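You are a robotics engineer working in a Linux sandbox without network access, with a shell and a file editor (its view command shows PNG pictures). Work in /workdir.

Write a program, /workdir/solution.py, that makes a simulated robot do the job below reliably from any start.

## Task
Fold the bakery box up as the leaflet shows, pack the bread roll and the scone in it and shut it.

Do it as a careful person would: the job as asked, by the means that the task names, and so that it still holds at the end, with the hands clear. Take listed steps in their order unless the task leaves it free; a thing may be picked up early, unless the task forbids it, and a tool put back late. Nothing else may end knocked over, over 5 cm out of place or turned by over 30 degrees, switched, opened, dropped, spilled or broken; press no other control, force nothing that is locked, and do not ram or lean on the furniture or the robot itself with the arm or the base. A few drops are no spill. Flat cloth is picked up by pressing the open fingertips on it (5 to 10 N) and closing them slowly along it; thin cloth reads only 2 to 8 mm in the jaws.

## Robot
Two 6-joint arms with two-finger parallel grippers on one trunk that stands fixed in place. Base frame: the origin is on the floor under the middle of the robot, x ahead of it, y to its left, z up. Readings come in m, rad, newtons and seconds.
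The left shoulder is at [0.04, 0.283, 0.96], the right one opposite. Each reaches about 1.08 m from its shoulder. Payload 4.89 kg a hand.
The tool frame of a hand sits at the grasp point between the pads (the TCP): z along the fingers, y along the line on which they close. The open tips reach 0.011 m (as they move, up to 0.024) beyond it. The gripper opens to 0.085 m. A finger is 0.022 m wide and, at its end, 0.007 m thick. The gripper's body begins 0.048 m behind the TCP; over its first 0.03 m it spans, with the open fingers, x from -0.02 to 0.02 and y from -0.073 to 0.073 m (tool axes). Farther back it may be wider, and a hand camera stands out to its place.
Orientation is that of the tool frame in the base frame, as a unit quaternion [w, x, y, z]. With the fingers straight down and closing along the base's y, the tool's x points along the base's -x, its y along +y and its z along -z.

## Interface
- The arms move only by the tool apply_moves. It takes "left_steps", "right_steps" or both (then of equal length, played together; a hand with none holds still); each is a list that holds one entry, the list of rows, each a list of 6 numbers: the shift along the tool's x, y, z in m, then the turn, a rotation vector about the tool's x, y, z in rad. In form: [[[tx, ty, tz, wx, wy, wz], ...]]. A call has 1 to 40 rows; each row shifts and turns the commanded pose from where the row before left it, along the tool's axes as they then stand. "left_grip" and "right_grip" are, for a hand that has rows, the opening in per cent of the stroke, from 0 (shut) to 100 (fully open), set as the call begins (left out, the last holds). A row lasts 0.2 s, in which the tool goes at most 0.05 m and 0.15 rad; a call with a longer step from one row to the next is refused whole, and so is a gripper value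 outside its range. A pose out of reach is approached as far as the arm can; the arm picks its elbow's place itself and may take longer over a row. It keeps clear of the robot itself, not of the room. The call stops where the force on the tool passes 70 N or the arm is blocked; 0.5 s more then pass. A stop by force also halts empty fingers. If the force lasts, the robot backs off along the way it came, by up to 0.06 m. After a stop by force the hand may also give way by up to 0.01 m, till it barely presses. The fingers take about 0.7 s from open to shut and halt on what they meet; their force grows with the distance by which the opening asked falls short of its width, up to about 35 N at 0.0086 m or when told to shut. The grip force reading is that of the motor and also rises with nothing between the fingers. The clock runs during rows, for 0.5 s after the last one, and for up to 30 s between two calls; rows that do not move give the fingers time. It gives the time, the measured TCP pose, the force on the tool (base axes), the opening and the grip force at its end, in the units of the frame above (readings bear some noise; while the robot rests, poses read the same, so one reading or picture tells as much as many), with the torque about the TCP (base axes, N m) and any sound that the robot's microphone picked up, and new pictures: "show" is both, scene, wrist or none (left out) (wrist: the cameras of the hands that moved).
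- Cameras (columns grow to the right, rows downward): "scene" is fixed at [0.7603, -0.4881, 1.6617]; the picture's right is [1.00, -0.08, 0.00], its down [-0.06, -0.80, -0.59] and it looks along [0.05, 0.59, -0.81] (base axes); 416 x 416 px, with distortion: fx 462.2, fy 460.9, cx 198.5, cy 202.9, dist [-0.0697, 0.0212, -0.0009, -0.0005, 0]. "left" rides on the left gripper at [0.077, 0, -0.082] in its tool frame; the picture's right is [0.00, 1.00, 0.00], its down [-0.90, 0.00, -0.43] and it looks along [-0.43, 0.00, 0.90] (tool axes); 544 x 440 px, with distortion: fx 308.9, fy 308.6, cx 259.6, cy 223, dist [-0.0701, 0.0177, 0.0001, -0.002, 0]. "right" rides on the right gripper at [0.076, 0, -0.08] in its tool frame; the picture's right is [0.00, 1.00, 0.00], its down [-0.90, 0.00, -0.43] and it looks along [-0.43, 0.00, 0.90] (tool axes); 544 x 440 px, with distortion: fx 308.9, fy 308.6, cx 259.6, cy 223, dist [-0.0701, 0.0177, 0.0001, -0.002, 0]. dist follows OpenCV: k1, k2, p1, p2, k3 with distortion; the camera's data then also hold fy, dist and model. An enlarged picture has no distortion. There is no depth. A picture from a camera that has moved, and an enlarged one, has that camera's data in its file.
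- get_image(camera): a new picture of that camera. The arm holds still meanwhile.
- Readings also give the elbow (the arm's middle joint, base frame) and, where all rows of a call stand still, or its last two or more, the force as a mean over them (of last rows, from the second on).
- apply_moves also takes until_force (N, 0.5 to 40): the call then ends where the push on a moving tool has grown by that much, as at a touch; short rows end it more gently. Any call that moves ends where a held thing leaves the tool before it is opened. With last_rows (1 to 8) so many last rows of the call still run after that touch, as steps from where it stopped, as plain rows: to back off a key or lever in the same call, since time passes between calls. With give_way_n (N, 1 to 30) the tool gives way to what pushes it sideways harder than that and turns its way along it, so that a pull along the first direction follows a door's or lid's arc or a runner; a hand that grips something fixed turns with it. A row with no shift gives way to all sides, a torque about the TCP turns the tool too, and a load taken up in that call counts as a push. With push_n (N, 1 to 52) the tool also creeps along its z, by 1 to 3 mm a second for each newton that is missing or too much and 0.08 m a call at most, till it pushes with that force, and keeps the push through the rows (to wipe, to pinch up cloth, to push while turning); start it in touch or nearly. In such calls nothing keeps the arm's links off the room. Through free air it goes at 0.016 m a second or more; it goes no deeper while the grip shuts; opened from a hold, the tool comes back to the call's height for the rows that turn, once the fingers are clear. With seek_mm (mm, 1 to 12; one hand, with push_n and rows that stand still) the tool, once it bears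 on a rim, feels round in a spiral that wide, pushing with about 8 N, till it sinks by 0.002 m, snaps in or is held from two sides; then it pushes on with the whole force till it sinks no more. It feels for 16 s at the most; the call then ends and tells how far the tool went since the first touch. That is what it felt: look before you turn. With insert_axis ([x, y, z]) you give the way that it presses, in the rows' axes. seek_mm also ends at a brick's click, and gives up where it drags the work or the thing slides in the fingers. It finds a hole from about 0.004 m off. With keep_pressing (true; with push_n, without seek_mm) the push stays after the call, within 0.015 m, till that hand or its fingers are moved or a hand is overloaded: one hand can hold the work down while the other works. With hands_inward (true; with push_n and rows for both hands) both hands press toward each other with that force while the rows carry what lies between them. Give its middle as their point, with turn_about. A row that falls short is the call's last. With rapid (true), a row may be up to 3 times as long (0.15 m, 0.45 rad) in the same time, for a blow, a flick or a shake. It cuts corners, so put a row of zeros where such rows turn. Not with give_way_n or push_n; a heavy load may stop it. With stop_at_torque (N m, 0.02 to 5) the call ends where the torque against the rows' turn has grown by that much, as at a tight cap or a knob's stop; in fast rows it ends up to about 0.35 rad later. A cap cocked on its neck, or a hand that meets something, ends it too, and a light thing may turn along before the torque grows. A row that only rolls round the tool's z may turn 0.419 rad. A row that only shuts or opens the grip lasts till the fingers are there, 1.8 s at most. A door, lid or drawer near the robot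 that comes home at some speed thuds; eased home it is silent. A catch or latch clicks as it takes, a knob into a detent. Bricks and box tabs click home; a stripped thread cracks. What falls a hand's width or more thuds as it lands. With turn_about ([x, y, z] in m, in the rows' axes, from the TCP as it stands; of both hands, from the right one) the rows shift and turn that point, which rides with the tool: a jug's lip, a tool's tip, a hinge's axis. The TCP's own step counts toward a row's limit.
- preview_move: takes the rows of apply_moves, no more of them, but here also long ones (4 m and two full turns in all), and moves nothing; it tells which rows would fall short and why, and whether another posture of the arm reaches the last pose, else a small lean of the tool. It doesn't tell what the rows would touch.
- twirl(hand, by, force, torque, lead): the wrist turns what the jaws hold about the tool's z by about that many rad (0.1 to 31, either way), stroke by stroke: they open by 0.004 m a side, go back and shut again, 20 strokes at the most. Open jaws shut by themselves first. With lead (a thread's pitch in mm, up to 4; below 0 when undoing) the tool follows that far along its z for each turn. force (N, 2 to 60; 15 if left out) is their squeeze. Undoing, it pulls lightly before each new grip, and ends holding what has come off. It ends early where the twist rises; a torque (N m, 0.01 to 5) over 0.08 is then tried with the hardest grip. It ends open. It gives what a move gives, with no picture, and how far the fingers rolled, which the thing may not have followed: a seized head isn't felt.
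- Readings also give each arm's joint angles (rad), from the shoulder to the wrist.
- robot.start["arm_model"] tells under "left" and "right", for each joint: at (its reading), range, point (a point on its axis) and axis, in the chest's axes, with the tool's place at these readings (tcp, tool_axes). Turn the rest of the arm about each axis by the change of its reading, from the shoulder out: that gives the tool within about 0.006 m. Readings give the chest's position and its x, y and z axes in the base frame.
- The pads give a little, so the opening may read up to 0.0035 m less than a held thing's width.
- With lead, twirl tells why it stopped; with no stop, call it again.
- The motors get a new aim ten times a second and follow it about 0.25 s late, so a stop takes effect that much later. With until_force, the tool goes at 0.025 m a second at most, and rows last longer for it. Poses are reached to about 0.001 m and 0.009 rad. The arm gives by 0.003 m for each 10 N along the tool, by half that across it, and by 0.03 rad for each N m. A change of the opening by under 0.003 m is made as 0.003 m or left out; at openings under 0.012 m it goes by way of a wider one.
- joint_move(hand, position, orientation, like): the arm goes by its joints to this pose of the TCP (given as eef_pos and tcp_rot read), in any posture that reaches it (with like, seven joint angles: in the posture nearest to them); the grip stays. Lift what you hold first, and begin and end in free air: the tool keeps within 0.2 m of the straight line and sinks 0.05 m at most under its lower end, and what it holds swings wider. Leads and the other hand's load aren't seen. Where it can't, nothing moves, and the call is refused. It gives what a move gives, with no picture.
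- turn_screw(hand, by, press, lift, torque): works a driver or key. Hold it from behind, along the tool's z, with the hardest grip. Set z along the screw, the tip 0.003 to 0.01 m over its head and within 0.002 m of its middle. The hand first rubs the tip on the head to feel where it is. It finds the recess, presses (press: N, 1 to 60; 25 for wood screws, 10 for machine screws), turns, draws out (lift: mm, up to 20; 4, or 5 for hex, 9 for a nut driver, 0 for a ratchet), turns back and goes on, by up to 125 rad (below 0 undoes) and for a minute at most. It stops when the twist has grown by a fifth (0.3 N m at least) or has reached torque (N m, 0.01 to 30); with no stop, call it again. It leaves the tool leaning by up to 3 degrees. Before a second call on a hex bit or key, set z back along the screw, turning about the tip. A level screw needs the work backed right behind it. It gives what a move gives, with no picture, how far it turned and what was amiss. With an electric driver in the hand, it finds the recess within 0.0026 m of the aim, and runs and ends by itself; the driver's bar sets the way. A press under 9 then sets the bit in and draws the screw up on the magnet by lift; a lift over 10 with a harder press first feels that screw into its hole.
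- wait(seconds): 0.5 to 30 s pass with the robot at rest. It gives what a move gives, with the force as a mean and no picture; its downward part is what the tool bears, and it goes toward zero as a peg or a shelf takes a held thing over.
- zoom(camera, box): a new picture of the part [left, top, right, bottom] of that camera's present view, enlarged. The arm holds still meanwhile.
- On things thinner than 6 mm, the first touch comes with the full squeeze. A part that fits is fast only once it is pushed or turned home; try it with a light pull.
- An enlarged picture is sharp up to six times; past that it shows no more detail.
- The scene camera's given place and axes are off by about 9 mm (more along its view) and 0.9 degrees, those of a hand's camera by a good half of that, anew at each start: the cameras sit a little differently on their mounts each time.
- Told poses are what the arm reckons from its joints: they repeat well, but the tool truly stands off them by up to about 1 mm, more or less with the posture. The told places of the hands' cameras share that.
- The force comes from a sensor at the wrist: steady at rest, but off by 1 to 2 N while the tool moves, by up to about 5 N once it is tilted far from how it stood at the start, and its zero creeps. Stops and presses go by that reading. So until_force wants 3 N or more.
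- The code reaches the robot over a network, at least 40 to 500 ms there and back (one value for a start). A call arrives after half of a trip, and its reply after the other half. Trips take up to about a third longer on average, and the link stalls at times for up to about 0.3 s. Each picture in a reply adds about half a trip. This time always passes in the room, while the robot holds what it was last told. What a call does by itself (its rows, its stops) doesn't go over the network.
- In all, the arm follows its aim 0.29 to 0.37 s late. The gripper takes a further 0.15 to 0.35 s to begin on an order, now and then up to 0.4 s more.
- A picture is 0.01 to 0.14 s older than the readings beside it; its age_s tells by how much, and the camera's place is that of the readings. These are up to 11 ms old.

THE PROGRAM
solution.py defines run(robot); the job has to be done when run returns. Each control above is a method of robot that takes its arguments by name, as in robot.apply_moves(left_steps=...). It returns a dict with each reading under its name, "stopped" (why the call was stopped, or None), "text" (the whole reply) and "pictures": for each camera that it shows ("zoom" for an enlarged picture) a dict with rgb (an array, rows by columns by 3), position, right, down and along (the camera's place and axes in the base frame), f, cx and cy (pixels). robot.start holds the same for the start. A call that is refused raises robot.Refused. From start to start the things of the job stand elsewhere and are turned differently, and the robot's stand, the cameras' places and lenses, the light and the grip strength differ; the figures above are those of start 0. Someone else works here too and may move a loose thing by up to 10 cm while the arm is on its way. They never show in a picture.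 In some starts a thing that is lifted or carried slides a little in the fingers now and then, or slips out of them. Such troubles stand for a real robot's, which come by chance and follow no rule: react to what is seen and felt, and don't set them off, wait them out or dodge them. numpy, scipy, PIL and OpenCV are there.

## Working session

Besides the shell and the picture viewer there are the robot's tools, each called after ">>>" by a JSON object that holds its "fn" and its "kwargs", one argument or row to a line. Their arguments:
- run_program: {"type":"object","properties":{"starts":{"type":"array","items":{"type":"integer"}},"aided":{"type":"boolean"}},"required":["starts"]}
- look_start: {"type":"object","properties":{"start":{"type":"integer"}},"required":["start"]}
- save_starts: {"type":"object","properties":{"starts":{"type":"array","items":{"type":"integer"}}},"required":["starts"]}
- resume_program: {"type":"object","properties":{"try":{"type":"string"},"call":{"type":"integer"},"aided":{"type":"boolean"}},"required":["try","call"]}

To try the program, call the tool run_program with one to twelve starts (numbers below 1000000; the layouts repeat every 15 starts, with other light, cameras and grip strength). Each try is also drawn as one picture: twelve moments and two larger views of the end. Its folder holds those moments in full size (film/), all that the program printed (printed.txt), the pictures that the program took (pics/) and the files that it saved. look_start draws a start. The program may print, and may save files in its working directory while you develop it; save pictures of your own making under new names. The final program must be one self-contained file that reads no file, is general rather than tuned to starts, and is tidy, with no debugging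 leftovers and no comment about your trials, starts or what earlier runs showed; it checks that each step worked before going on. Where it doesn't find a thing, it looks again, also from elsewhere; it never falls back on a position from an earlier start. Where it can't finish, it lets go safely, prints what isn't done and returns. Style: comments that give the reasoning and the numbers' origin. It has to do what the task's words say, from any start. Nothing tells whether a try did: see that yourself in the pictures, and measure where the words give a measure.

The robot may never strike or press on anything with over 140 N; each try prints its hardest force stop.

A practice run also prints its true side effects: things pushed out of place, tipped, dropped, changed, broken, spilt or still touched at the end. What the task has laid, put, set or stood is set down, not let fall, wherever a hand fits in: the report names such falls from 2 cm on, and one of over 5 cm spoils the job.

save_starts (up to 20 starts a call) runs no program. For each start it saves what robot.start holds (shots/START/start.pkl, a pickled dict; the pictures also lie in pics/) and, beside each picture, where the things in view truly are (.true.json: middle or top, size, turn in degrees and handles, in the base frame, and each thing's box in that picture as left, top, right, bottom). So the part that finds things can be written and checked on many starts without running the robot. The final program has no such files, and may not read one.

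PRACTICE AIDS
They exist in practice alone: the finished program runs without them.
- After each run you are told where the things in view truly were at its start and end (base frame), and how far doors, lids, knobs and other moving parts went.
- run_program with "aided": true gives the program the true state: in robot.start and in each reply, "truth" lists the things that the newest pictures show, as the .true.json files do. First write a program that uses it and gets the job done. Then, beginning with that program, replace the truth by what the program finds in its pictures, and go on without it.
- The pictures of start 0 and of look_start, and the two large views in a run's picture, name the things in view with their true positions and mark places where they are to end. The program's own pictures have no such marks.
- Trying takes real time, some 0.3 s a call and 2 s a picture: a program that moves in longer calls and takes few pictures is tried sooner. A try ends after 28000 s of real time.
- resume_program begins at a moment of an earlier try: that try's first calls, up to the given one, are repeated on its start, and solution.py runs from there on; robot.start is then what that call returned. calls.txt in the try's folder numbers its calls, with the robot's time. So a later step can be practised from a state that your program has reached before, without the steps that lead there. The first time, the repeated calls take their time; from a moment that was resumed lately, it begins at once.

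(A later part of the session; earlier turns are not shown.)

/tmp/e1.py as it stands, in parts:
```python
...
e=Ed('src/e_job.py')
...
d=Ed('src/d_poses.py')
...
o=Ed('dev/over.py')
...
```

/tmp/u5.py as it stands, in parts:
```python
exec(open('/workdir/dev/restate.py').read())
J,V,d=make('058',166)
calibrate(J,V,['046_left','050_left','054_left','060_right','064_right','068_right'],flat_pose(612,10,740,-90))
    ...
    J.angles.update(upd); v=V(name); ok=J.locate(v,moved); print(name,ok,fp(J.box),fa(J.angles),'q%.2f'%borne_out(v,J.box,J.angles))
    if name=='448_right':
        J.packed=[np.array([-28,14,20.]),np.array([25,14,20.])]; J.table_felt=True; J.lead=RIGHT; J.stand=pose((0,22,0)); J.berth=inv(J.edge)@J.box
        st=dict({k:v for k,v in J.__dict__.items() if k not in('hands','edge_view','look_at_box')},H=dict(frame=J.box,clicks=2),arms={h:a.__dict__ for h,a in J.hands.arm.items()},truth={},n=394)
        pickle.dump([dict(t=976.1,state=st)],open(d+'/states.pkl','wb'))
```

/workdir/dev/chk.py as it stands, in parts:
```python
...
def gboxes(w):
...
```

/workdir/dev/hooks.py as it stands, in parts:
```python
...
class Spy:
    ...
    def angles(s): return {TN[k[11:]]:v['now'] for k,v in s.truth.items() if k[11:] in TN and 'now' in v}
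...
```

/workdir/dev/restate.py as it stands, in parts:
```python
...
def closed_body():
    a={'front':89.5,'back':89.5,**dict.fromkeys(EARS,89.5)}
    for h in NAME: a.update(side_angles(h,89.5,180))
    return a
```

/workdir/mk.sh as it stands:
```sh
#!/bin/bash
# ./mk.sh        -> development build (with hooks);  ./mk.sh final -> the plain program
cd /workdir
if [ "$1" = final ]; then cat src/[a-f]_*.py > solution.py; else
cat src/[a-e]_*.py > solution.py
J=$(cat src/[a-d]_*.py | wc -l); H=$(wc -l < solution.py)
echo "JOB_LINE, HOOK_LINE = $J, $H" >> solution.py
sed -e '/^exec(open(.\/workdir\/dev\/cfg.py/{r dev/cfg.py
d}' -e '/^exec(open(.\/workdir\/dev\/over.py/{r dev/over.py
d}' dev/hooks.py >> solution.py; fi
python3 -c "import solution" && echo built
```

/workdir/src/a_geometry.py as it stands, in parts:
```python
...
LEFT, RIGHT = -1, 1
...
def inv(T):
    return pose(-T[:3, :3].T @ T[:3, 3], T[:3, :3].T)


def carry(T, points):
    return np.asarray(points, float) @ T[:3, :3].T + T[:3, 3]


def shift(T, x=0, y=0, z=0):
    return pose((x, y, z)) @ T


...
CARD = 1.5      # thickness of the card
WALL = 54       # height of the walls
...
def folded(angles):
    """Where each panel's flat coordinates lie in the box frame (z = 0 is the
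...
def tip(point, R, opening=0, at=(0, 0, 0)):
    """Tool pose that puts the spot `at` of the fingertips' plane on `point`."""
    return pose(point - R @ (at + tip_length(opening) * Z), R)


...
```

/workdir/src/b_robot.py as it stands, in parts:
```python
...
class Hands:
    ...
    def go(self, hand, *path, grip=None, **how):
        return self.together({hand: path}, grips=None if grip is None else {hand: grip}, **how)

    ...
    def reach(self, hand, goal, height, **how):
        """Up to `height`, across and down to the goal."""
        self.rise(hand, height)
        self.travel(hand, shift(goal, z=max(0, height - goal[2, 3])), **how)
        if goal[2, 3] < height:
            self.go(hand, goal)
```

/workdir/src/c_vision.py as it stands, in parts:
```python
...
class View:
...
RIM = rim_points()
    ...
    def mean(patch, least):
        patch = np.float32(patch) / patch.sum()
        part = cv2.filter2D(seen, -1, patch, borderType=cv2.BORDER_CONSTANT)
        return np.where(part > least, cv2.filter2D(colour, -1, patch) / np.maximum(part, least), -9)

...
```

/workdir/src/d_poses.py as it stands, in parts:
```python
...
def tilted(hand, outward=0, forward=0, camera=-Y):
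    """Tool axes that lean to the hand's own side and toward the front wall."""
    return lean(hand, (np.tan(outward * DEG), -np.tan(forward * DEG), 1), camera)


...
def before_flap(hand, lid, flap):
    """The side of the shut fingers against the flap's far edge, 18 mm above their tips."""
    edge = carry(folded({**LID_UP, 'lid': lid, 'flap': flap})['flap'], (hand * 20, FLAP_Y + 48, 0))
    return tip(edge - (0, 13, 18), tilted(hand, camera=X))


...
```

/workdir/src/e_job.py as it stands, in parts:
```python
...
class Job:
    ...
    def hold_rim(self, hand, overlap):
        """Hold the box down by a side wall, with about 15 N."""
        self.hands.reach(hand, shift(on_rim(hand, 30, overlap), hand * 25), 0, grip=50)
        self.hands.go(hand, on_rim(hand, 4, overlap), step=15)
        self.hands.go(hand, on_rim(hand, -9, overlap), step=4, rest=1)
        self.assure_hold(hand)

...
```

```bash
cd /workdir && cut -c1-270 runs/062_start166/trace.txt | sed 's/ ~[a-zA-Z]*//g' | head -40
```

```text
395 1003   L[-87 -9 50] F[-0.2 -1.0 10.6] w61.9/3.5 R[20 46 131] F[-1.1 0.4 -0.3] w45.6/0.1 | B91 F90 flap58 lid19 lw90 rw95 (2.0 -6.9 0.0 y-1.0) 635 59 760; 637 5 760;
  # hold 3.4155427204107127
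396 1004   L[-86 -9 49] F[-1.2 1.4 3.0] w50.1/0.7 R[20 27 128] F[-0.9 0.2 0.7] w45.9/0.0 | B91 F90 flap58 lid30 lw90 rw95 (5.0 -8.0 0.0 y-3.0) 634 58 760; 637 5 760; STOP stopped in row 3 (left hand): the held thing left the tool; the commanded pose is now the measured 
397 1006   L[-87 -10 43] F[-0.4 0.7 0.3] w49.6/0.0 R[19 12 126] F[-1.4 -0.3 -0.4] w45.9/0.1 | B91 F90 flap58 lid11 lw90 rw95 (6.1 -58.0 0.0 y-22.0) 597 48 760; 581 -3 761;
  # hold -0.9844572795892645
398 1007   R[20 -21 117] F[-1.5 -0.3 -0.3] w45.9/0.0 | B91 F90 flap58 lid12 lw90 rw95 (5.6 -85.0 0.0 y-15.0)t1 567 52 760; 557 0 760;
  # hold -0.7844572795893328
399 1008   R[20 -21 117] F[-1.5 -0.1 -0.1] w45.9/0.0 | B91 F90 flap58 lid12 lw90 rw95
400 1010   R[20 -19 107] F[-1.4 -0.8 -0.1] w45.9/0.1 | B91 F90 flap58 lid12 lw90 rw95 (5.6 -85.0 0.0 y-15.0)t2 567 52 760; 557 0 761;
401 1011   R[20 -15 99] F[-1.3 -0.4 0.3] w45.9/0.0 | B91 F90 flap58 lid12 lw90 rw95 (5.6 -85.0 0.0 y-15.0)t5 566 52 761; 557 0 761;
402 1012   R[20 -9 92] F[-1.3 -0.9 -0.4] w45.9/0.1 | B91 F90 flap58 lid12 lw90 rw95 (5.6 -85.0 0.0 y-15.0)t3 567 52 761; 557 0 761;
403 1013   R[20 -11 88] F[-1.2 -0.7 -0.1] w45.9/0.1 | B91 F90 flap58 lid12 lw90 rw95 (5.6 -85.0 0.0 y-15.0)t4
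404 1014   R[20 -13 83] F[-1.6 -0.2 -0.4] w45.9/0.0 | B91 F90 flap58 lid12 lw90 rw95 (5.6 -85.0 0.0 y-15.0)t6 566 52 762; 556 0 761;
405 1016   R[19 -15 79] F[-1.6 -0.5 -0.2] w45.9/0.1 | B91 F90 flap58 lid12 lw90 rw95 (5.6 -85.0 0.0 y-15.0)t10 564 52 763; 555 0 761;
406 1017   R[20 -16 75] F[-1.4 -0.9 -0.6] w45.9/0.0 | B91 F90 flap58 lid12 lw90 rw95 (5.6 -88.0 0.0 y-13.0)t41 546 52 763; 538 0 756;
407 1018   R[20 -17 71] F[-1.9 -0.7 -0.7] w45.9/0.0 | B91 F90 flap58 lid12 lw90 rw95 (-84.1 -231.4 0.0 y-34.0)t98 309 242 27; 259 58 17; !!thud, thud
408 1019   R[20 -18 67] F[-1.6 -0.8 -0.4] w45.9/0.1 | B91 F90 flap58 lid12 lw90 rw95
409 1020   R[19 -26 68] F[-1.7 -0.6 -0.6] w45.9/0.0 | B91 F90 flap58 lid12 lw90 rw95
410 1022   R[20 -43 56] F[-1.1 -0.8 -0.2] w45.9/0.0 | B91 F90 flap58 lid12 lw90 rw95
```

```bash
cd /workdir; cat > /tmp/u6.py <<'E'
import glob,re
for f in sorted(glob.glob('/workdir/runs/05[047]_start*/trace.txt')):
    out={}
    for l in open(f):
        m=re.match(r'\d+ \d+ (?:wait)? ?(\S+)',l)
        if not m: continue
        st=m.group(1)
        k='tuck' if 'tuck' in st else 'reopen' if 'reopen' in st else 'flap' if 'fold_flap' in st and 'check' not in st and 'hold_lid' not in st else None
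        if not k: continue
        for h,x,y,z,F,w in re.findall(r'([LR])\[(\S+) (\S+) (\S+)\] F\[([^\]]*)\] w([\d.]+)',l):
            if abs(float(x))>75 and float(z)<56 and abs(float(x))<100:
                b=re.search(r'\((\S+) (\S+) \S+ y(\S+)\)',l)
                out.setdefault(k,[]).append((h,float(F.split()[2]),float(w),'S' if 'STOP' in l else '',abs(float(x))))
    print(f.split('/')[-2][:3]+'/'+f.split('/')[-2][9:],' | '.join('%s %s F%s w%.0f-%.0f x%.0f-%.0f'%(k,v[0][0],','.join('%.0f%s'%(e[1],e[3]) for e in v),min(e[2] for e in v),max(e[2] for e in v),min(e[4] for e in v),max(e[4] for e in v)) for k,v in out.items()))
E
python3 /tmp/u6.py; sed -n '/^def tilted/,/^def clamp/p' src/d_poses.py; sed -n '/^def tip(/,/^def touch/p' src/a_geometry.py; grep -n "wing\|LID\|FLAP" src/a_geometry.py; sed -n 1,200p dev/chk.py | grep -n "sbox\|def " | cut -c1-260
```

```text
050/121 
050/123 flap L F22,22,22,22,22,22,22 w51-52 x82-82 | tuck L F17,18,17,18,17,17,17,16,19,19,18,19,18,19,18,19 w51-52 x86-86 | reopen L F18,19,19,18,18,18 w51-52 x86-86
050/124 flap R F14,14,13,13,13,13,13 w50-51 x81-82 | tuck R F17,18,17,17,17,17,17,17 w51-51 x87-87
050/125 flap L F17,17,17,16,16,16,16 w52-52 x82-82 | tuck L F18,19,18,19,19,18,18,19 w52-52 x87-87
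050/126 
050/128 flap L F15,15,15,15,15,15,15 w50-50 x82-82 | tuck L F15,8,8,8,8,8,8,8 w41-50 x86-87
050/129 flap L F16,16,15,16,15,15,15 w50-50 x82-82 | tuck L F12,14,13,13,14,13,14,13 w51-53 x86-87
050/130 
050/132 flap L F19,19,19,19,19,19,19 w51-52 x82-82 | tuck L F22,22,22,21,21,22,21,21 w52-52 x86-86
050/133 flap L F16,16,16,16,16,16,16 w51-51 x82-82 | tuck L F15,16,15,14,15,15,15,15 w51-52 x86-86
054/135 flap R F17,17,17,16,16,16,16 w52-52 x83-83 | tuck R F19,19,19,19,19,20,19,19 w52-52 x86-86
054/136 flap L F18,18,18,18,18,18,18 w52-52 x82-82 | tuck L F17,17,17,17,17,17,17,17 w52-52 x86-86
054/137 flap L F15,16,15,15,15,15,15 w52-52 x81-81 | tuck L F17,17,16,16,17,16,16,16 w52-52 x86-86
054/138 flap L F19,19,18,18,18,19,18 w51-52 x82-82 | tuck L F17,17,16,16,16,16,16,16 w51-51 x86-86
054/139 flap R F18,18,18,17,18,18,17 w51-51 x82-82 | tuck R F19,20,19,19,18,19,19,19 w51-52 x85-86
054/140 flap L F19,19,19,19,19,19,19 w51-52 x82-82 | tuck L F19,20,19,19,19,19,19,19 w52-52 x86-86
054/141 
054/142 flap R F12,12,12,11,11,11,10 w51-51 x82-83 | tuck R F12,12,11,11,11,11,11,11 w51-51 x87-88
054/144 flap L F18,18,18,18,18,18,17 w51-51 x82-82 | tuck L F18,18,17,18,18,18,17,18 w51-51 x86-86
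054/145 flap L F21,21,21,22,21,21,20 w50-51 x82-82 | tuck L F19,20,19,19,19,19,19,19 w50-50 x86-86
054/146 flap L F22,21,21,20,20,20,20 w52-52 x82-83 | tuck L F20,20,20,20,20,20,20,19 w52-52 x86-86
054/149 flap L F25,21,20,19,19,19,19 w51-52 x82-82 | tuck L F16,15,17,17,17,17,17,4S,18 w50-52 x87-88
057/150 flap R F15,15,15,14,14,14,15 w51-51 x82-83 | tuck R F16,16,16,16,16,16,16,15 w51-52 x87-87
057/151 flap L F18,17,17,18,18,18,18 w51-51 x82-82 | tuck L F17,17,16,16,16,17,16,16 w51-51 x86-86
057/152 flap L F16,16,16,16,16,16,15 w51-52 x81-81 | tuck L F15,11,11,10,9,9,9,9 w44-52 x87-87
057/153 flap L F19,19,19,19,19,19,18 w52-52 x81-82 | tuck L F21,20,20,20,20,20,20,20 w52-52 x86-87
057/154 flap R F16,16,16,14,14,14,13 w50-51 x81-81 | tuck R F15,16,16,16,15,16,16,16 w51-51 x85-85
057/155 flap L F20,20,19,20,20,20,19 w51-51 x82-82 | tuck L F18,18,18,18,18,18,19,19 w51-51 x86-86
057/156 flap L F19,19,19,18,18,18,18 w51-51 x82-82 | tuck L F21,21,20,20,20,21,21,21 w51-51 x86-86
057/158 flap L F17,17,17,18,17,17,17 w52-52 x81-82 | tuck L F17,17,17,17,16,17,17,17 w51-52 x86-86
057/159 flap L F18,18,17,17,17,17,16 w51-51 x82-82 | tuck L F15,15,14,14,14,14,14,14 w51-51 x86-86
057/161 flap L F32,18,20,19,19,19,20 w51-55 x83-83 | tuck L F22,22,22,21,21,22,21,21 w48-49 x86-86
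057/162 flap L F25,25,24,24,24,24,25 w53-53 x82-82 | tuck L F21,21,22,22,22,22,21,21 w52-53 x86-86
057/163 flap L F18,18,18,19,19,19,19 w51-51 x81-82 | tuck L F20,21,20,20,20,20,20,20 w52-52 x86-86
def tilted(hand, outward=0, forward=0, camera=-Y):
    """Tool axes that lean to the hand's own side and toward the front wall."""
    return lean(hand, (np.tan(outward * DEG), -np.tan(forward * DEG), 1), camera)


def clamp(hand, height, rock=0):
def tip(point, R, opening=0, at=(0, 0, 0)):
    """Tool pose that puts the spot `at` of the fingertips' plane on `point`."""
    return pose(point - R @ (at + tip_length(opening) * Z), R)


def lean(side, body, camera=-Y):
    """Tool axes with the gripper's body lying toward `body` from the tips and
    its camera toward `camera`; both are given for the right side."""
    mirror = np.array([side, 1, 1])
    return axes(-mirror * body, mirror * camera)


def touch(panel, spot, R, opening=0, fingers=(-1, 1), clear=0):
102:LID_Y = 105.1   # crease between back wall and lid, on the flat blank
103:FLAP_Y = 204.9  # crease between lid and tuck flap
117:        'back': ('floor', 51 * Y, X, whole([(78.4, 51), (78.4, LID_Y)])),
118:        'lid': ('back', LID_Y * Y, X, whole([(72.6, LID_Y), (72.6, FLAP_Y)])),
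119:        'flap': ('lid', FLAP_Y * Y, X, whole([(68, FLAP_Y), (68, 232.7), (65.5, 242.7), (58, 250), (48, 252.7)]))}
128:                ('wing', 'lid', [(72.6, 106.5), (81, 108.6), (88, 112), (95.7, 118), (106, 129.7), (118, 148.5),
156:    """How far the tips reach beyond the TCP; the fingers swing on an arc."""
4:def gboxes(w):
12:    B['sbox']=((-56,-18,-122),(-33,18,-86)); B['cam']=((63,-22,-118),(97,22,-82)); B['arm']=((30,-15,-125),(70,15,-100))
14:def _samp(poly):
23:def sdf(P,b):
26:def bpts(b,n=5):
28:def clear(T,w,a,edge=-15,other=None,lim=10,Tb=np.eye(4)):
48:def say(o): return ' '.join('%s:%s %.0f'%(k,g,d) for d,k,g in o)
51:    def __init__(s,start,h):
56:    def links(s,q):
62:    def fk(s,q): return s.links(q)[-1]@s.T0
63:    def pts(s,q): return np.array([ap(M,p) for M,p in zip(s.links(q),s.pt)])
64:    def ik(s,T,q=None,it=80):
79:def reach(h,Ts,sites=SITES):
90:def draw(items,a,out,Tb=np.eye(4),views=((0,0),(90,0),(0,90),(35,25)),sc=1.1):
102:def solve(h,T):
104:def spheres(h,T,w,q=None):
106:    def seg(n,a,b,r):
113:def arms(TL,wl,TR,wr,sites=SITES):
121:def keepout(h,T,q,w=0):
```

```bash
cd /workdir && sed -n 4,13p dev/chk.py | cut -c1-260; sed -n 105,135p src/a_geometry.py; sed -n 1,30p dev/mock2.py | cut -c1-220; grep -h "drag:" runs/057_start15[0-6]/trace.txt | grep -o "F\[[^]]*\] w[0-9.]*" | awk -F'[][ ]' '{n=$4; if(n>10){l=sqrt($2*$2+$3*$3); if(l>3) printf "%.2f ", l/n}}'
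```

```text
def gboxes(w):
    e=ext(w); h=w/2; o=np.interp(w,[0,85],[62,76]); B={}
    for s,n in ((-1,'-'),(1,'+')):
        f=lambda x,y0,y1,z0,z1:((-x,min(s*y0,s*y1),z0),(x,max(s*y0,s*y1),z1))
        B['pad'+n]=f(11,h,h+7,e-38,e); B['back'+n]=f(7,h+7,h+13,e-44,e-6); B['knuck'+n]=f(14,h,h+32,e-58,e-44)
        B['mid'+n]=f(20,h*0.5,(h+32+o)/2,-58,e-58); B['coup'+n]=f(20,0,o,-90,-55)
    B['palm']=((-20,-43,-78),(20,43,-50)); B['body']=((-36,-43,-103),(36,43,-78)); B['cyl']=((-37.5,-37.5,-200),(37.5,37.5,-103))
    B['wrist']=((-40,-40,-300),(40,40,-190))
    B['sbox']=((-56,-18,-122),(-33,18,-86)); B['cam']=((63,-22,-118),(97,22,-82)); B['arm']=((30,-15,-125),(70,15,-100))
    return {k:np.array(v,float) for k,v in B.items()}


def blank_panels():
    """Name -> (parent, point on the crease, its direction, outline), traced
    from a picture of the flat blank. Parents come before their children; the
    panels that exist on both sides are named (kind, side)."""
    def whole(half):
        return half + [(-x, y) for x, y in half[::-1]]

    panels = {
        'floor': (None, None, None, whole([(80.7, -51), (80.7, 51)])),
        'front': ('floor', -51 * Y, -X, whole([(0.1, -94), (7.8, -97.2), (11, -105), (78.4, -105), (78.4, -51)])),
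        'back': ('floor', 51 * Y, X, whole([(78.4, 51), (78.4, LID_Y)])),
        'lid': ('back', LID_Y * Y, X, whole([(72.6, LID_Y), (72.6, FLAP_Y)])),
        'flap': ('lid', FLAP_Y * Y, X, whole([(68, FLAP_Y), (68, 232.7), (65.5, 242.7), (58, 250), (48, 252.7)]))}
    ear = [(78.4, 53.3), (121, 53.3), (125, 57), (125, 87.7), (100, 102), (78.4, 103.3)]
    for side in (LEFT, RIGHT):
        for kind, parent, outline in (
                ('front ear', 'front', [(x, -y) for x, y in ear]),
                ('back ear', 'back', ear),
                ('outer', 'floor', [(80.7, -52), (134.7, -52), (134.7, 52), (80.7, 52)]),
                ('top', ('outer', side), [(134.7, -49), (INNER_X, -49), (INNER_X, 49), (134.7, 49)]),
                ('inner', ('top', side), [(INNER_X, -48.7), (191.3, -45.8), (191.3, 45.8), (INNER_X, 48.7)]),
                ('wing', 'lid', [(72.6, 106.5), (81, 108.6), (88, 112), (95.7, 118), (106, 129.7), (118, 148.5),
                                 (118, 183.3), (72.6, 199)])):
            panels[kind, side] = (parent, side * outline[0][0] * X, -side * Y, [(side * x, y) for x, y in outline])
    return panels


PANELS = blank_panels()
OUTLINE = {name: np.c_[panel[3], np.zeros(len(panel[3]))] for name, panel in PANELS.items()}
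"""offline kinematic robot running the real steps with true poses; reports reach and clearances"""
import sys,pickle,glob,json,inspect
sys.path.insert(0,'/workdir/dev'); import chk
exec(compile(''.join(open(f).read() for f in sorted(glob.glob('/workdir/src/[a-e]_*.py'))),'ALL','exec'))
EDGES={0:(45,458),4:(45,498),5:(0,500),7:(0,600),8:(0,600),9:(0,650),**{k:(0,550) for k in (1,2,3,6,13)},**{k:(0,400) for k in (10,11,12,14)}}
def things(s):
    th={}
    for f in glob.glob(f'/workdir/shots/{s}/pics/*.true.json'):
        for t in json.load(open(f))['things']: th[t['name']]=t
    return th
OLD={'front':'F','back':'B','lid':'lid','flap':'tuck'}; OK={'front ear':'fe','back ear':'be','outer':'ow','top':'wt','inner':'iw','wing':'lw'}
def old(a): return {OLD[k] if k in OLD else 'lr'[k[1]>0]+OK[k[0]]:v for k,v in a.items()}
class Fake:
    def __init__(s,n,card):
        s.start=pickle.load(open(f'/workdir/shots/{n}/start.pkl','rb')); s.r=dict(s.start); s.log={}; s.t=0; s.card=card; s.calls=0
    def wait(s,seconds): s.t+=seconds; return s.r
    def apply_moves(s,**k):
        H=s.job.hands; s.calls+=1
        fr=[f for f in inspect.stack() if f.filename=='ALL' and isinstance(f.frame.f_locals.get('self'),Job)]
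        tag=' '.join('%s'%f.function+(':%s'%f.code_context if 0 else '') for f in fr[::-1][1:4])+' '+(SRC[fr[0].lineno-1].strip()[:0]); L=s.log.setdefault(tag,{}); stop=None
        def low(key,v,note=''):
            if v<L.get(key,(1e9,))[0]: L[key]=(v,note+'@'+'.'.join(str(f.lineno-OFF) for f in fr[::-1][:3]))
        n=max(len(k.get(NAME[h]+'_steps',[[]])[0]) for h in NAME); s.t+=0.2*n+0.7
        for h in NAME:
            if NAME[h]+'_grip' in k: s.r[NAME[h]+'_gripper_width']=k[NAME[h]+'_grip']*0.00085; s.r[NAME[h]+'_finger_force']=1. if k[NAME[h]+'_grip']*0.85<52 else 0
        for i in range(n):
            mv=[h for h in NAME if NAME[h]+'_steps' in k and np.abs(k[NAME[h]+'_steps'][0][i]).max()>1e-9]
            for h in mv:
                w=np.array(k[NAME[h]+'_steps'][0][i]); assert np.linalg.norm(w[:3])<=0.05 and np.linalg.norm(w[3:])<=0.15,(tag,w)
                s.T[h]=s.T[h]@pose(w[:3]*1000,cv2.Rodrigues(w[3:])[0])
0.49 0.33 0.29 0.34 0.37 0.34 0.39 0.33 0.28 0.27 0.37 0.31 0.26 0.28 0.29 0.29 0.29 0.40 0.38 0.47 0.48 0.39 0.43 0.44 0.31 0.28 0.28 0.41 0.33 0.46 0.25 0.36 0.34 0.29 0.43 0.35 0.26 0.31 0.29 
```

```bash
cd /workdir && cat > /tmp/u7.py <<'E'
import sys; sys.path.insert(0,'/workdir/dev'); import chk
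exec(open('/workdir/dev/restate.py').read())
def cardpts(a):
    P=[]; F=folded(a)
    for n in ('lid','flap',('wing',LEFT)):
        P.append(carry(F[n],RIM[n][0]))
    return np.concatenate(P)
def sdf(P,b):
    c,h=b.mean(0),(b[1]-b[0])/2; q=np.abs(P-c)-h
    return np.linalg.norm(np.maximum(q,0),axis=1)+np.minimum(q.max(1),0)
body={**closed_body(),('wing',LEFT):90,('wing',RIGHT):90}
seq={'flap':[(-30*t,112*t) for t in np.linspace(0,1,15)]+[(l,f) for l in(-20,-8,0) for f in (58,80,100)],
     'tuck':[(l,f) for l in range(-12,47,4) for f in (45,58)]+[(46+4*t,60+63*t) for t in np.linspace(0,1,6)]+[(l,116) for l in range(50,72,4)],
     'reopen':[(l,f) for l in range(-45,56,5) for f in (20,35,50)]}
for y,w in ((-10,50),(-20,30),(-25,20)):
  for lean_ in (10,14,18,22,28):
    T=tip((-81.45,y,CARD+WALL),tilted(LEFT,lean_,camera=X),w,(7-11)*X); o=[]
    for k,S in seq.items():
        best=(99,)
        for l,f in S:
            P=carry(inv(T),cardpts({**body,'lid':l,'flap':f}))
            for n,b in chk.gboxes(w).items():
                if n[:3] in('pad',): continue
                best=min(best,(sdf(P,b).min(),n,l,f))
        o.append('%s %.0f %s(%.0f,%.0f)'%(k,*best))
    print(y,w,lean_,' | '.join(o))
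E
python3 /tmp/u7.py
```

```text
-10 50 10 flap -1 body(0,80) | tuck -8 sbox(12,45) | reopen -10 sbox(20,20)
-10 50 14 flap 6 body(0,80) | tuck -4 sbox(12,45) | reopen -6 sbox(20,20)
-10 50 18 flap 9 back+(-0,0) | tuck 1 sbox(12,45) | reopen -1 sbox(15,35)
-10 50 22 flap 10 back+(-0,0) | tuck 8 sbox(12,45) | reopen 6 sbox(20,20)
-10 50 28 flap 10 back+(-0,0) | tuck 9 back+(16,45) | reopen 9 back+(15,20)
-20 30 10 flap 1 body(0,80) | tuck -5 sbox(12,45) | reopen -7 sbox(20,20)
-20 30 14 flap 7 mid+(-24,88) | tuck -2 sbox(12,45) | reopen -5 sbox(20,20)
-20 30 18 flap 12 mid+(-24,88) | tuck 3 sbox(12,45) | reopen -0 sbox(20,20)
-20 30 22 flap 16 mid+(-24,88) | tuck 8 back+(32,45) | reopen 8 sbox(20,20)
-20 30 28 flap 19 back+(-0,0) | tuck 9 back+(32,45) | reopen 9 back+(30,20)
-25 20 10 flap 2 body(0,80) | tuck -1 sbox(16,45) | reopen -5 sbox(25,20)
-25 20 14 flap 7 mid+(-24,88) | tuck 2 sbox(16,45) | reopen -2 sbox(25,20)
-25 20 18 flap 12 mid+(-24,88) | tuck 6 sbox(12,45) | reopen 3 sbox(20,20)
-25 20 22 flap 16 mid+(-24,88) | tuck 8 back+(36,45) | reopen 8 back+(35,20)
-25 20 28 flap 21 knuck+(-4,16) | tuck 9 back+(36,45) | reopen 9 back+(35,20)
```

```bash
cd /workdir && python3 - <<'E'
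s=open('/tmp/u5.py').read()
s=s.replace("if name=='448_right':","if name in('448_right','476_right'):").replace("pickle.dump([dict(t=976.1,state=st)],","ALL.append(pickle.loads(pickle.dumps(dict(t={'448_right':976.1,'476_right':1076.5}[name],state=st)))); pickle.dump(ALL,").replace("J,V,d=make","ALL=[]; J,V,d=make")
open('/tmp/u5.py','w').write(s)
E
python3 /tmp/u5.py | tail -4
cat > dev/cfg.py <<'E'
LAST=99
def replay(J,S):
    self=J; hands=J.hands; hand=RIGHT; flap=J.angles['flap']
    start = shift(before_flap(hand, self.angles['lid'], flap), y=-20)
    hands.reach(hand, shift(start, z=60), 220, grip=0)
    self.hold_rim(-hand, 5.5)
    hands.go(hand, start)
    for lid in np.linspace(self.angles['lid'], -40, 16): hands.go(hand, before_flap(hand, lid, flap), step=10)
    raise KeyboardInterrupt
RESUMES={976:('058/166',replay)}
E
./mk.sh
```

```text
473_right True (619.2 23.1 y-90.4) lid57 rw95 lw89 flap53 q0.77
476_right True (619.1 23.0 y-90.2) lid56 rw92 lw89 flap29 q0.91
495_right True (622.6 20.3 y-89.6) lid48 rw92 lw89 flap42 q0.69
499_right True (623.0 17.8 y-89.6) lid58 rw100 lw89 flap35 q0.88
built
```

>>> {"fn": "resume_program", "kwargs": {
  "try": "058_start166",
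  "call": 420,
  "aided": true
}}

```text
start 166: the program ran to its end; ended at 1110 s after 22 calls; force stops 0; side effects: rollbox left side is still touched; rollbox left roll is still touched; picture: runs/063_start166/film.png
truly, at the start (base frame, m): bakery box middle [0.695, 0.02, 0.741], turned -72.0 degrees; bread roll middle [0.788, -0.329, 0.768], turned 14.0 degrees; bakery box inside top [0.698, 0.021, 0.742], turned -72.0 degrees; scone middle [0.881, -0.305, 0.768], turned 14.0 degrees; bakery box left wall top middle [0.651, 0.15, 0.741], turned to -0.0 degrees (shut 90.0, open 0.0); bakery box left inner wall middle [0.642, 0.177, 0.741], turned to -0.0 degrees (shut 90.0, open 0.0); bakery box left outer wall middle [0.661, 0.122, 0.741], turned to -0.0 degrees (shut 90.0, open 0.0); bakery box left front ear middle [0.591, 0.091, 0.741], turned to -0.0 degrees (shut 90.0, open 0.0); bakery box left back ear middle [0.735, 0.139, 0.741], turned to 0.0 degrees (shut 90.0, open 0.0); bakery box front wall middle [0.621, -0.005, 0.741], turned to 0.0 degrees (shut 90.0, open 0.0); bakery box back wall middle [0.769, 0.044, 0.741], turned to -0.0 degrees (shut 90.0, open 0.0); bakery box left lid wing middle [0.814, 0.157, 0.741], turned to 0.0 degrees (shut 90.0, open 0.0); bakery box lid middle [0.842, 0.068, 0.741], turned to -0.0 degrees (shut 90.0, open 0.0); bakery box right front ear middle [0.654, -0.1, 0.741], turned to -0.0 degrees (shut 90.0, open 0.0); bakery box right outer wall middle [0.729, -0.083, 0.741], turned to -0.0 degrees (shut 90.0, open 0.0); bakery box right back ear middle [0.799, -0.052, 0.741], turned to 0.0 degrees (shut 90.0, open 0.0)
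truly, at the end (base frame, m): bakery box middle [0.622, 0.022, 0.741], turned -91.0 degrees; bread roll middle [0.637, 0.056, 0.76], turned 10.0 degrees; scone middle [0.634, 0.003, 0.76], turned 29.0 degrees; bakery box left lid wing middle [0.62, 0.095, 0.808], turned to 89.7 degrees (shut 90.0, open 0.0); bakery box left wall top middle [0.623, 0.1, 0.795], turned to 88.1 degrees (shut 90.0, open 0.0); bakery box left outer wall middle [0.623, 0.103, 0.768], turned to 90.2 degrees (shut 90.0, open 0.0); bakery box lid middle [0.631, 0.022, 0.823], turned to 54.6 degrees (shut 90.0, open 0.0); bakery box tuck flap middle [0.568, 0.023, 0.844], turned to 54.3 degrees (shut 90.0, open 0.0); bakery box front wall middle [0.571, 0.023, 0.768], turned to 90.6 degrees (shut 90.0, open 0.0); bakery box back wall middle [0.673, 0.022, 0.768], turned to 90.7 degrees (shut 90.0, open 0.0); bakery box right lid wing middle [0.618, -0.048, 0.808], turned to 95.2 degrees (shut 90.0, open 0.0); bakery box right wall top middle [0.621, -0.057, 0.795], turned to 91.3 degrees (shut 90.0, open 0.0); bakery box right inner wall middle [0.621, -0.054, 0.769], turned to 88.0 degrees (shut 90.0, open 0.0); bakery box right front ear middle [0.592, -0.056, 0.766], turned to 89.4 degrees (shut 90.0, open 0.0); bakery box right outer wall middle [0.621, -0.059, 0.768], turned to 89.5 degrees (shut 90.0, open 0.0); bakery box right back ear middle [0.65, -0.057, 0.766], turned to 89.4 degrees (shut 90.0, open 0.0)
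truly, parts that move: bakery box left wall top turns from 90 (shut) to 0 (open) degrees: -0 at the start, -0 to 88.1 on the way, 88.1 at the end; bakery box left inner wall turns from 90 (shut) to 0 (open) degrees: -0 at the start, -0 to -0 on the way, -0 at the end; bakery box left outer wall turns from 90 (shut) to 0 (open) degrees: -0 at the start, -0 to 90.4 on the way, 90.2 at the end; bakery box left front ear turns from 90 (shut) to 0 (open) degrees: -0 at the start, -0 to -0 on the way, -0 at the end; bakery box left back ear turns from 90 (shut) to 0 (open) degrees: 0 at the start, 0 to 0 on the way, 0 at the end; bakery box front wall turns from 90 (shut) to 0 (open) degrees: 0 at the start, 0 to 91.4 on the way, 90.6 at the end; bakery box back wall turns from 90 (shut) to 0 (open) degrees: -0 at the start, -0 to 91.4 on the way, 90.7 at the end; bakery box left lid wing turns from 90 (shut) to 0 (open) degrees: 0 at the start, 0 to 89.8 on the way, 89.7 at the end
resumed True
STOPPED t=1110 B91 F91 flap54 lid55 lw90 rw95
```

```bash
cd /workdir && cut -c1-230 runs/063_start166/trace.txt | sed 's/ ~[a-zA-Z]*//g; s/lw90 rw95//' | head -40
```

```text
395 1079   R[20 -113 197] F[-1.0 -0.5 -0.7] w0.0/15.6 | B91 F91 flap54 lid55  (1.0 2.9 0.0 y-0.8) 637 56 760; 634 3 760;
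396 1080   R[20 -113 157] F[-1.2 -0.8 0.0] w0.0/16.5 | B91 F91 flap54 lid55 
397 1084  hold_rim:682 L[-110 -11 83] F[-0.6 0.6 0.9] w50.1/0.0 | B91 F91 flap54 lid55 
398 1086  hold_rim:683 L[-85 -12 57] F[-0.8 0.5 0.5] w50.1/0.0 | B91 F91 flap54 lid55 
399 1088  hold_rim:684 L[-86 -10 52] F[-1.6 -1.0 17.6] w52.1/3.5 | B91 F91 flap54 lid55 
400 1090   L[-86 -11 52] F[-1.1 -1.5 18.0] w50.7/3.9 R[20 -114 98] F[-1.2 -0.2 0.1] w0.0/16.3 | B91 F91 flap54 lid55 
401 1091   L[-86 -11 52] F[-0.9 -1.3 17.7] w50.7/3.2 R[20 -94 97] F[-1.2 -0.5 -0.2] w0.0/15.5 | B91 F91 flap54 lid55 
402 1092   L[-86 -11 52] F[-1.0 -0.9 17.5] w50.7/2.7 R[20 -86 111] F[-1.2 -0.4 0.1] w0.0/15.8 | B91 F91 flap54 lid55 
403 1093   L[-86 -11 52] F[-1.0 -1.2 17.5] w50.7/3.1 R[20 -77 124] F[-1.1 -0.3 0.0] w0.0/15.9 | B91 F91 flap54 lid55 
404 1094   L[-86 -11 52] F[-1.1 -1.0 17.6] w50.7/2.8 R[20 -67 137] F[-1.2 -0.6 -0.2] w0.0/15.7 | B91 F91 flap54 lid55 
405 1096   L[-86 -11 52] F[-1.0 -1.2 17.8] w50.7/3.2 R[20 -55 148] F[-1.6 -0.5 -0.1] w0.0/15.8 | B91 F91 flap54 lid55 
406 1097   L[-86 -11 52] F[-1.2 -1.4 17.6] w50.7/3.5 R[20 -42 157] F[-1.8 -0.4 -0.1] w0.0/16.2 | B91 F91 flap54 lid55 
407 1098   L[-86 -11 52] F[-1.0 -1.1 17.7] w50.7/3.3 R[20 -28 166] F[-0.9 -0.5 -0.2] w0.0/15.8 | B91 F91 flap54 lid55 
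408 1100   L[-86 -11 52] F[-1.1 -0.9 17.8] w50.7/3.4 R[20 -13 172] F[-1.3 -0.6 0.2] w0.0/16.0 | B91 F91 flap54 lid55 
409 1101   L[-86 -10 52] F[-1.0 -1.4 17.7] w50.7/3.5 R[20 2 177] F[-1.5 -0.4 0.0] w0.0/16.1 | B91 F91 flap54 lid55 
410 1102   L[-86 -10 52] F[-1.2 -1.0 17.5] w50.7/3.9 R[20 18 180] F[-1.7 -0.7 -0.2] w0.0/15.9 | B91 F91 flap54 lid55 
411 1104   L[-86 -10 52] F[-1.1 -1.1 17.9] w50.7/3.6 R[20 33 181] F[-1.5 -0.6 -0.1] w0.0/16.1 | B91 F91 flap54 lid55 
412 1105   L[-86 -10 52] F[-1.3 -0.9 17.3] w50.7/3.3 R[20 49 180] F[-1.5 -0.6 0.3] w0.0/16.3 | B91 F91 flap54 lid55 
413 1106   L[-86 -10 52] F[-0.8 -0.9 17.4] w50.7/2.9 R[20 66 178] F[-1.3 -0.6 0.2] w0.0/16.3 | B91 F91 flap54 lid55 
414 1108   L[-86 -10 52] F[-1.0 -1.1 17.9] w50.7/3.3 R[20 81 174] F[-0.8 -0.7 0.2] w0.0/16.0 | B91 F91 flap54 lid55 
415 1109   L[-86 -10 52] F[-1.2 -1.1 17.7] w50.7/3.2 R[20 96 168] F[-1.0 -0.5 0.5] w0.0/16.1 | B91 F91 flap54 lid55 
416 1110   L[-86 -10 52] F[-1.0 -0.9 17.9] w50.7/3.9 R[20 110 161] F[-1.3 -0.2 0.1] w0.0/16.1 | B91 F91 flap54 lid55 
```

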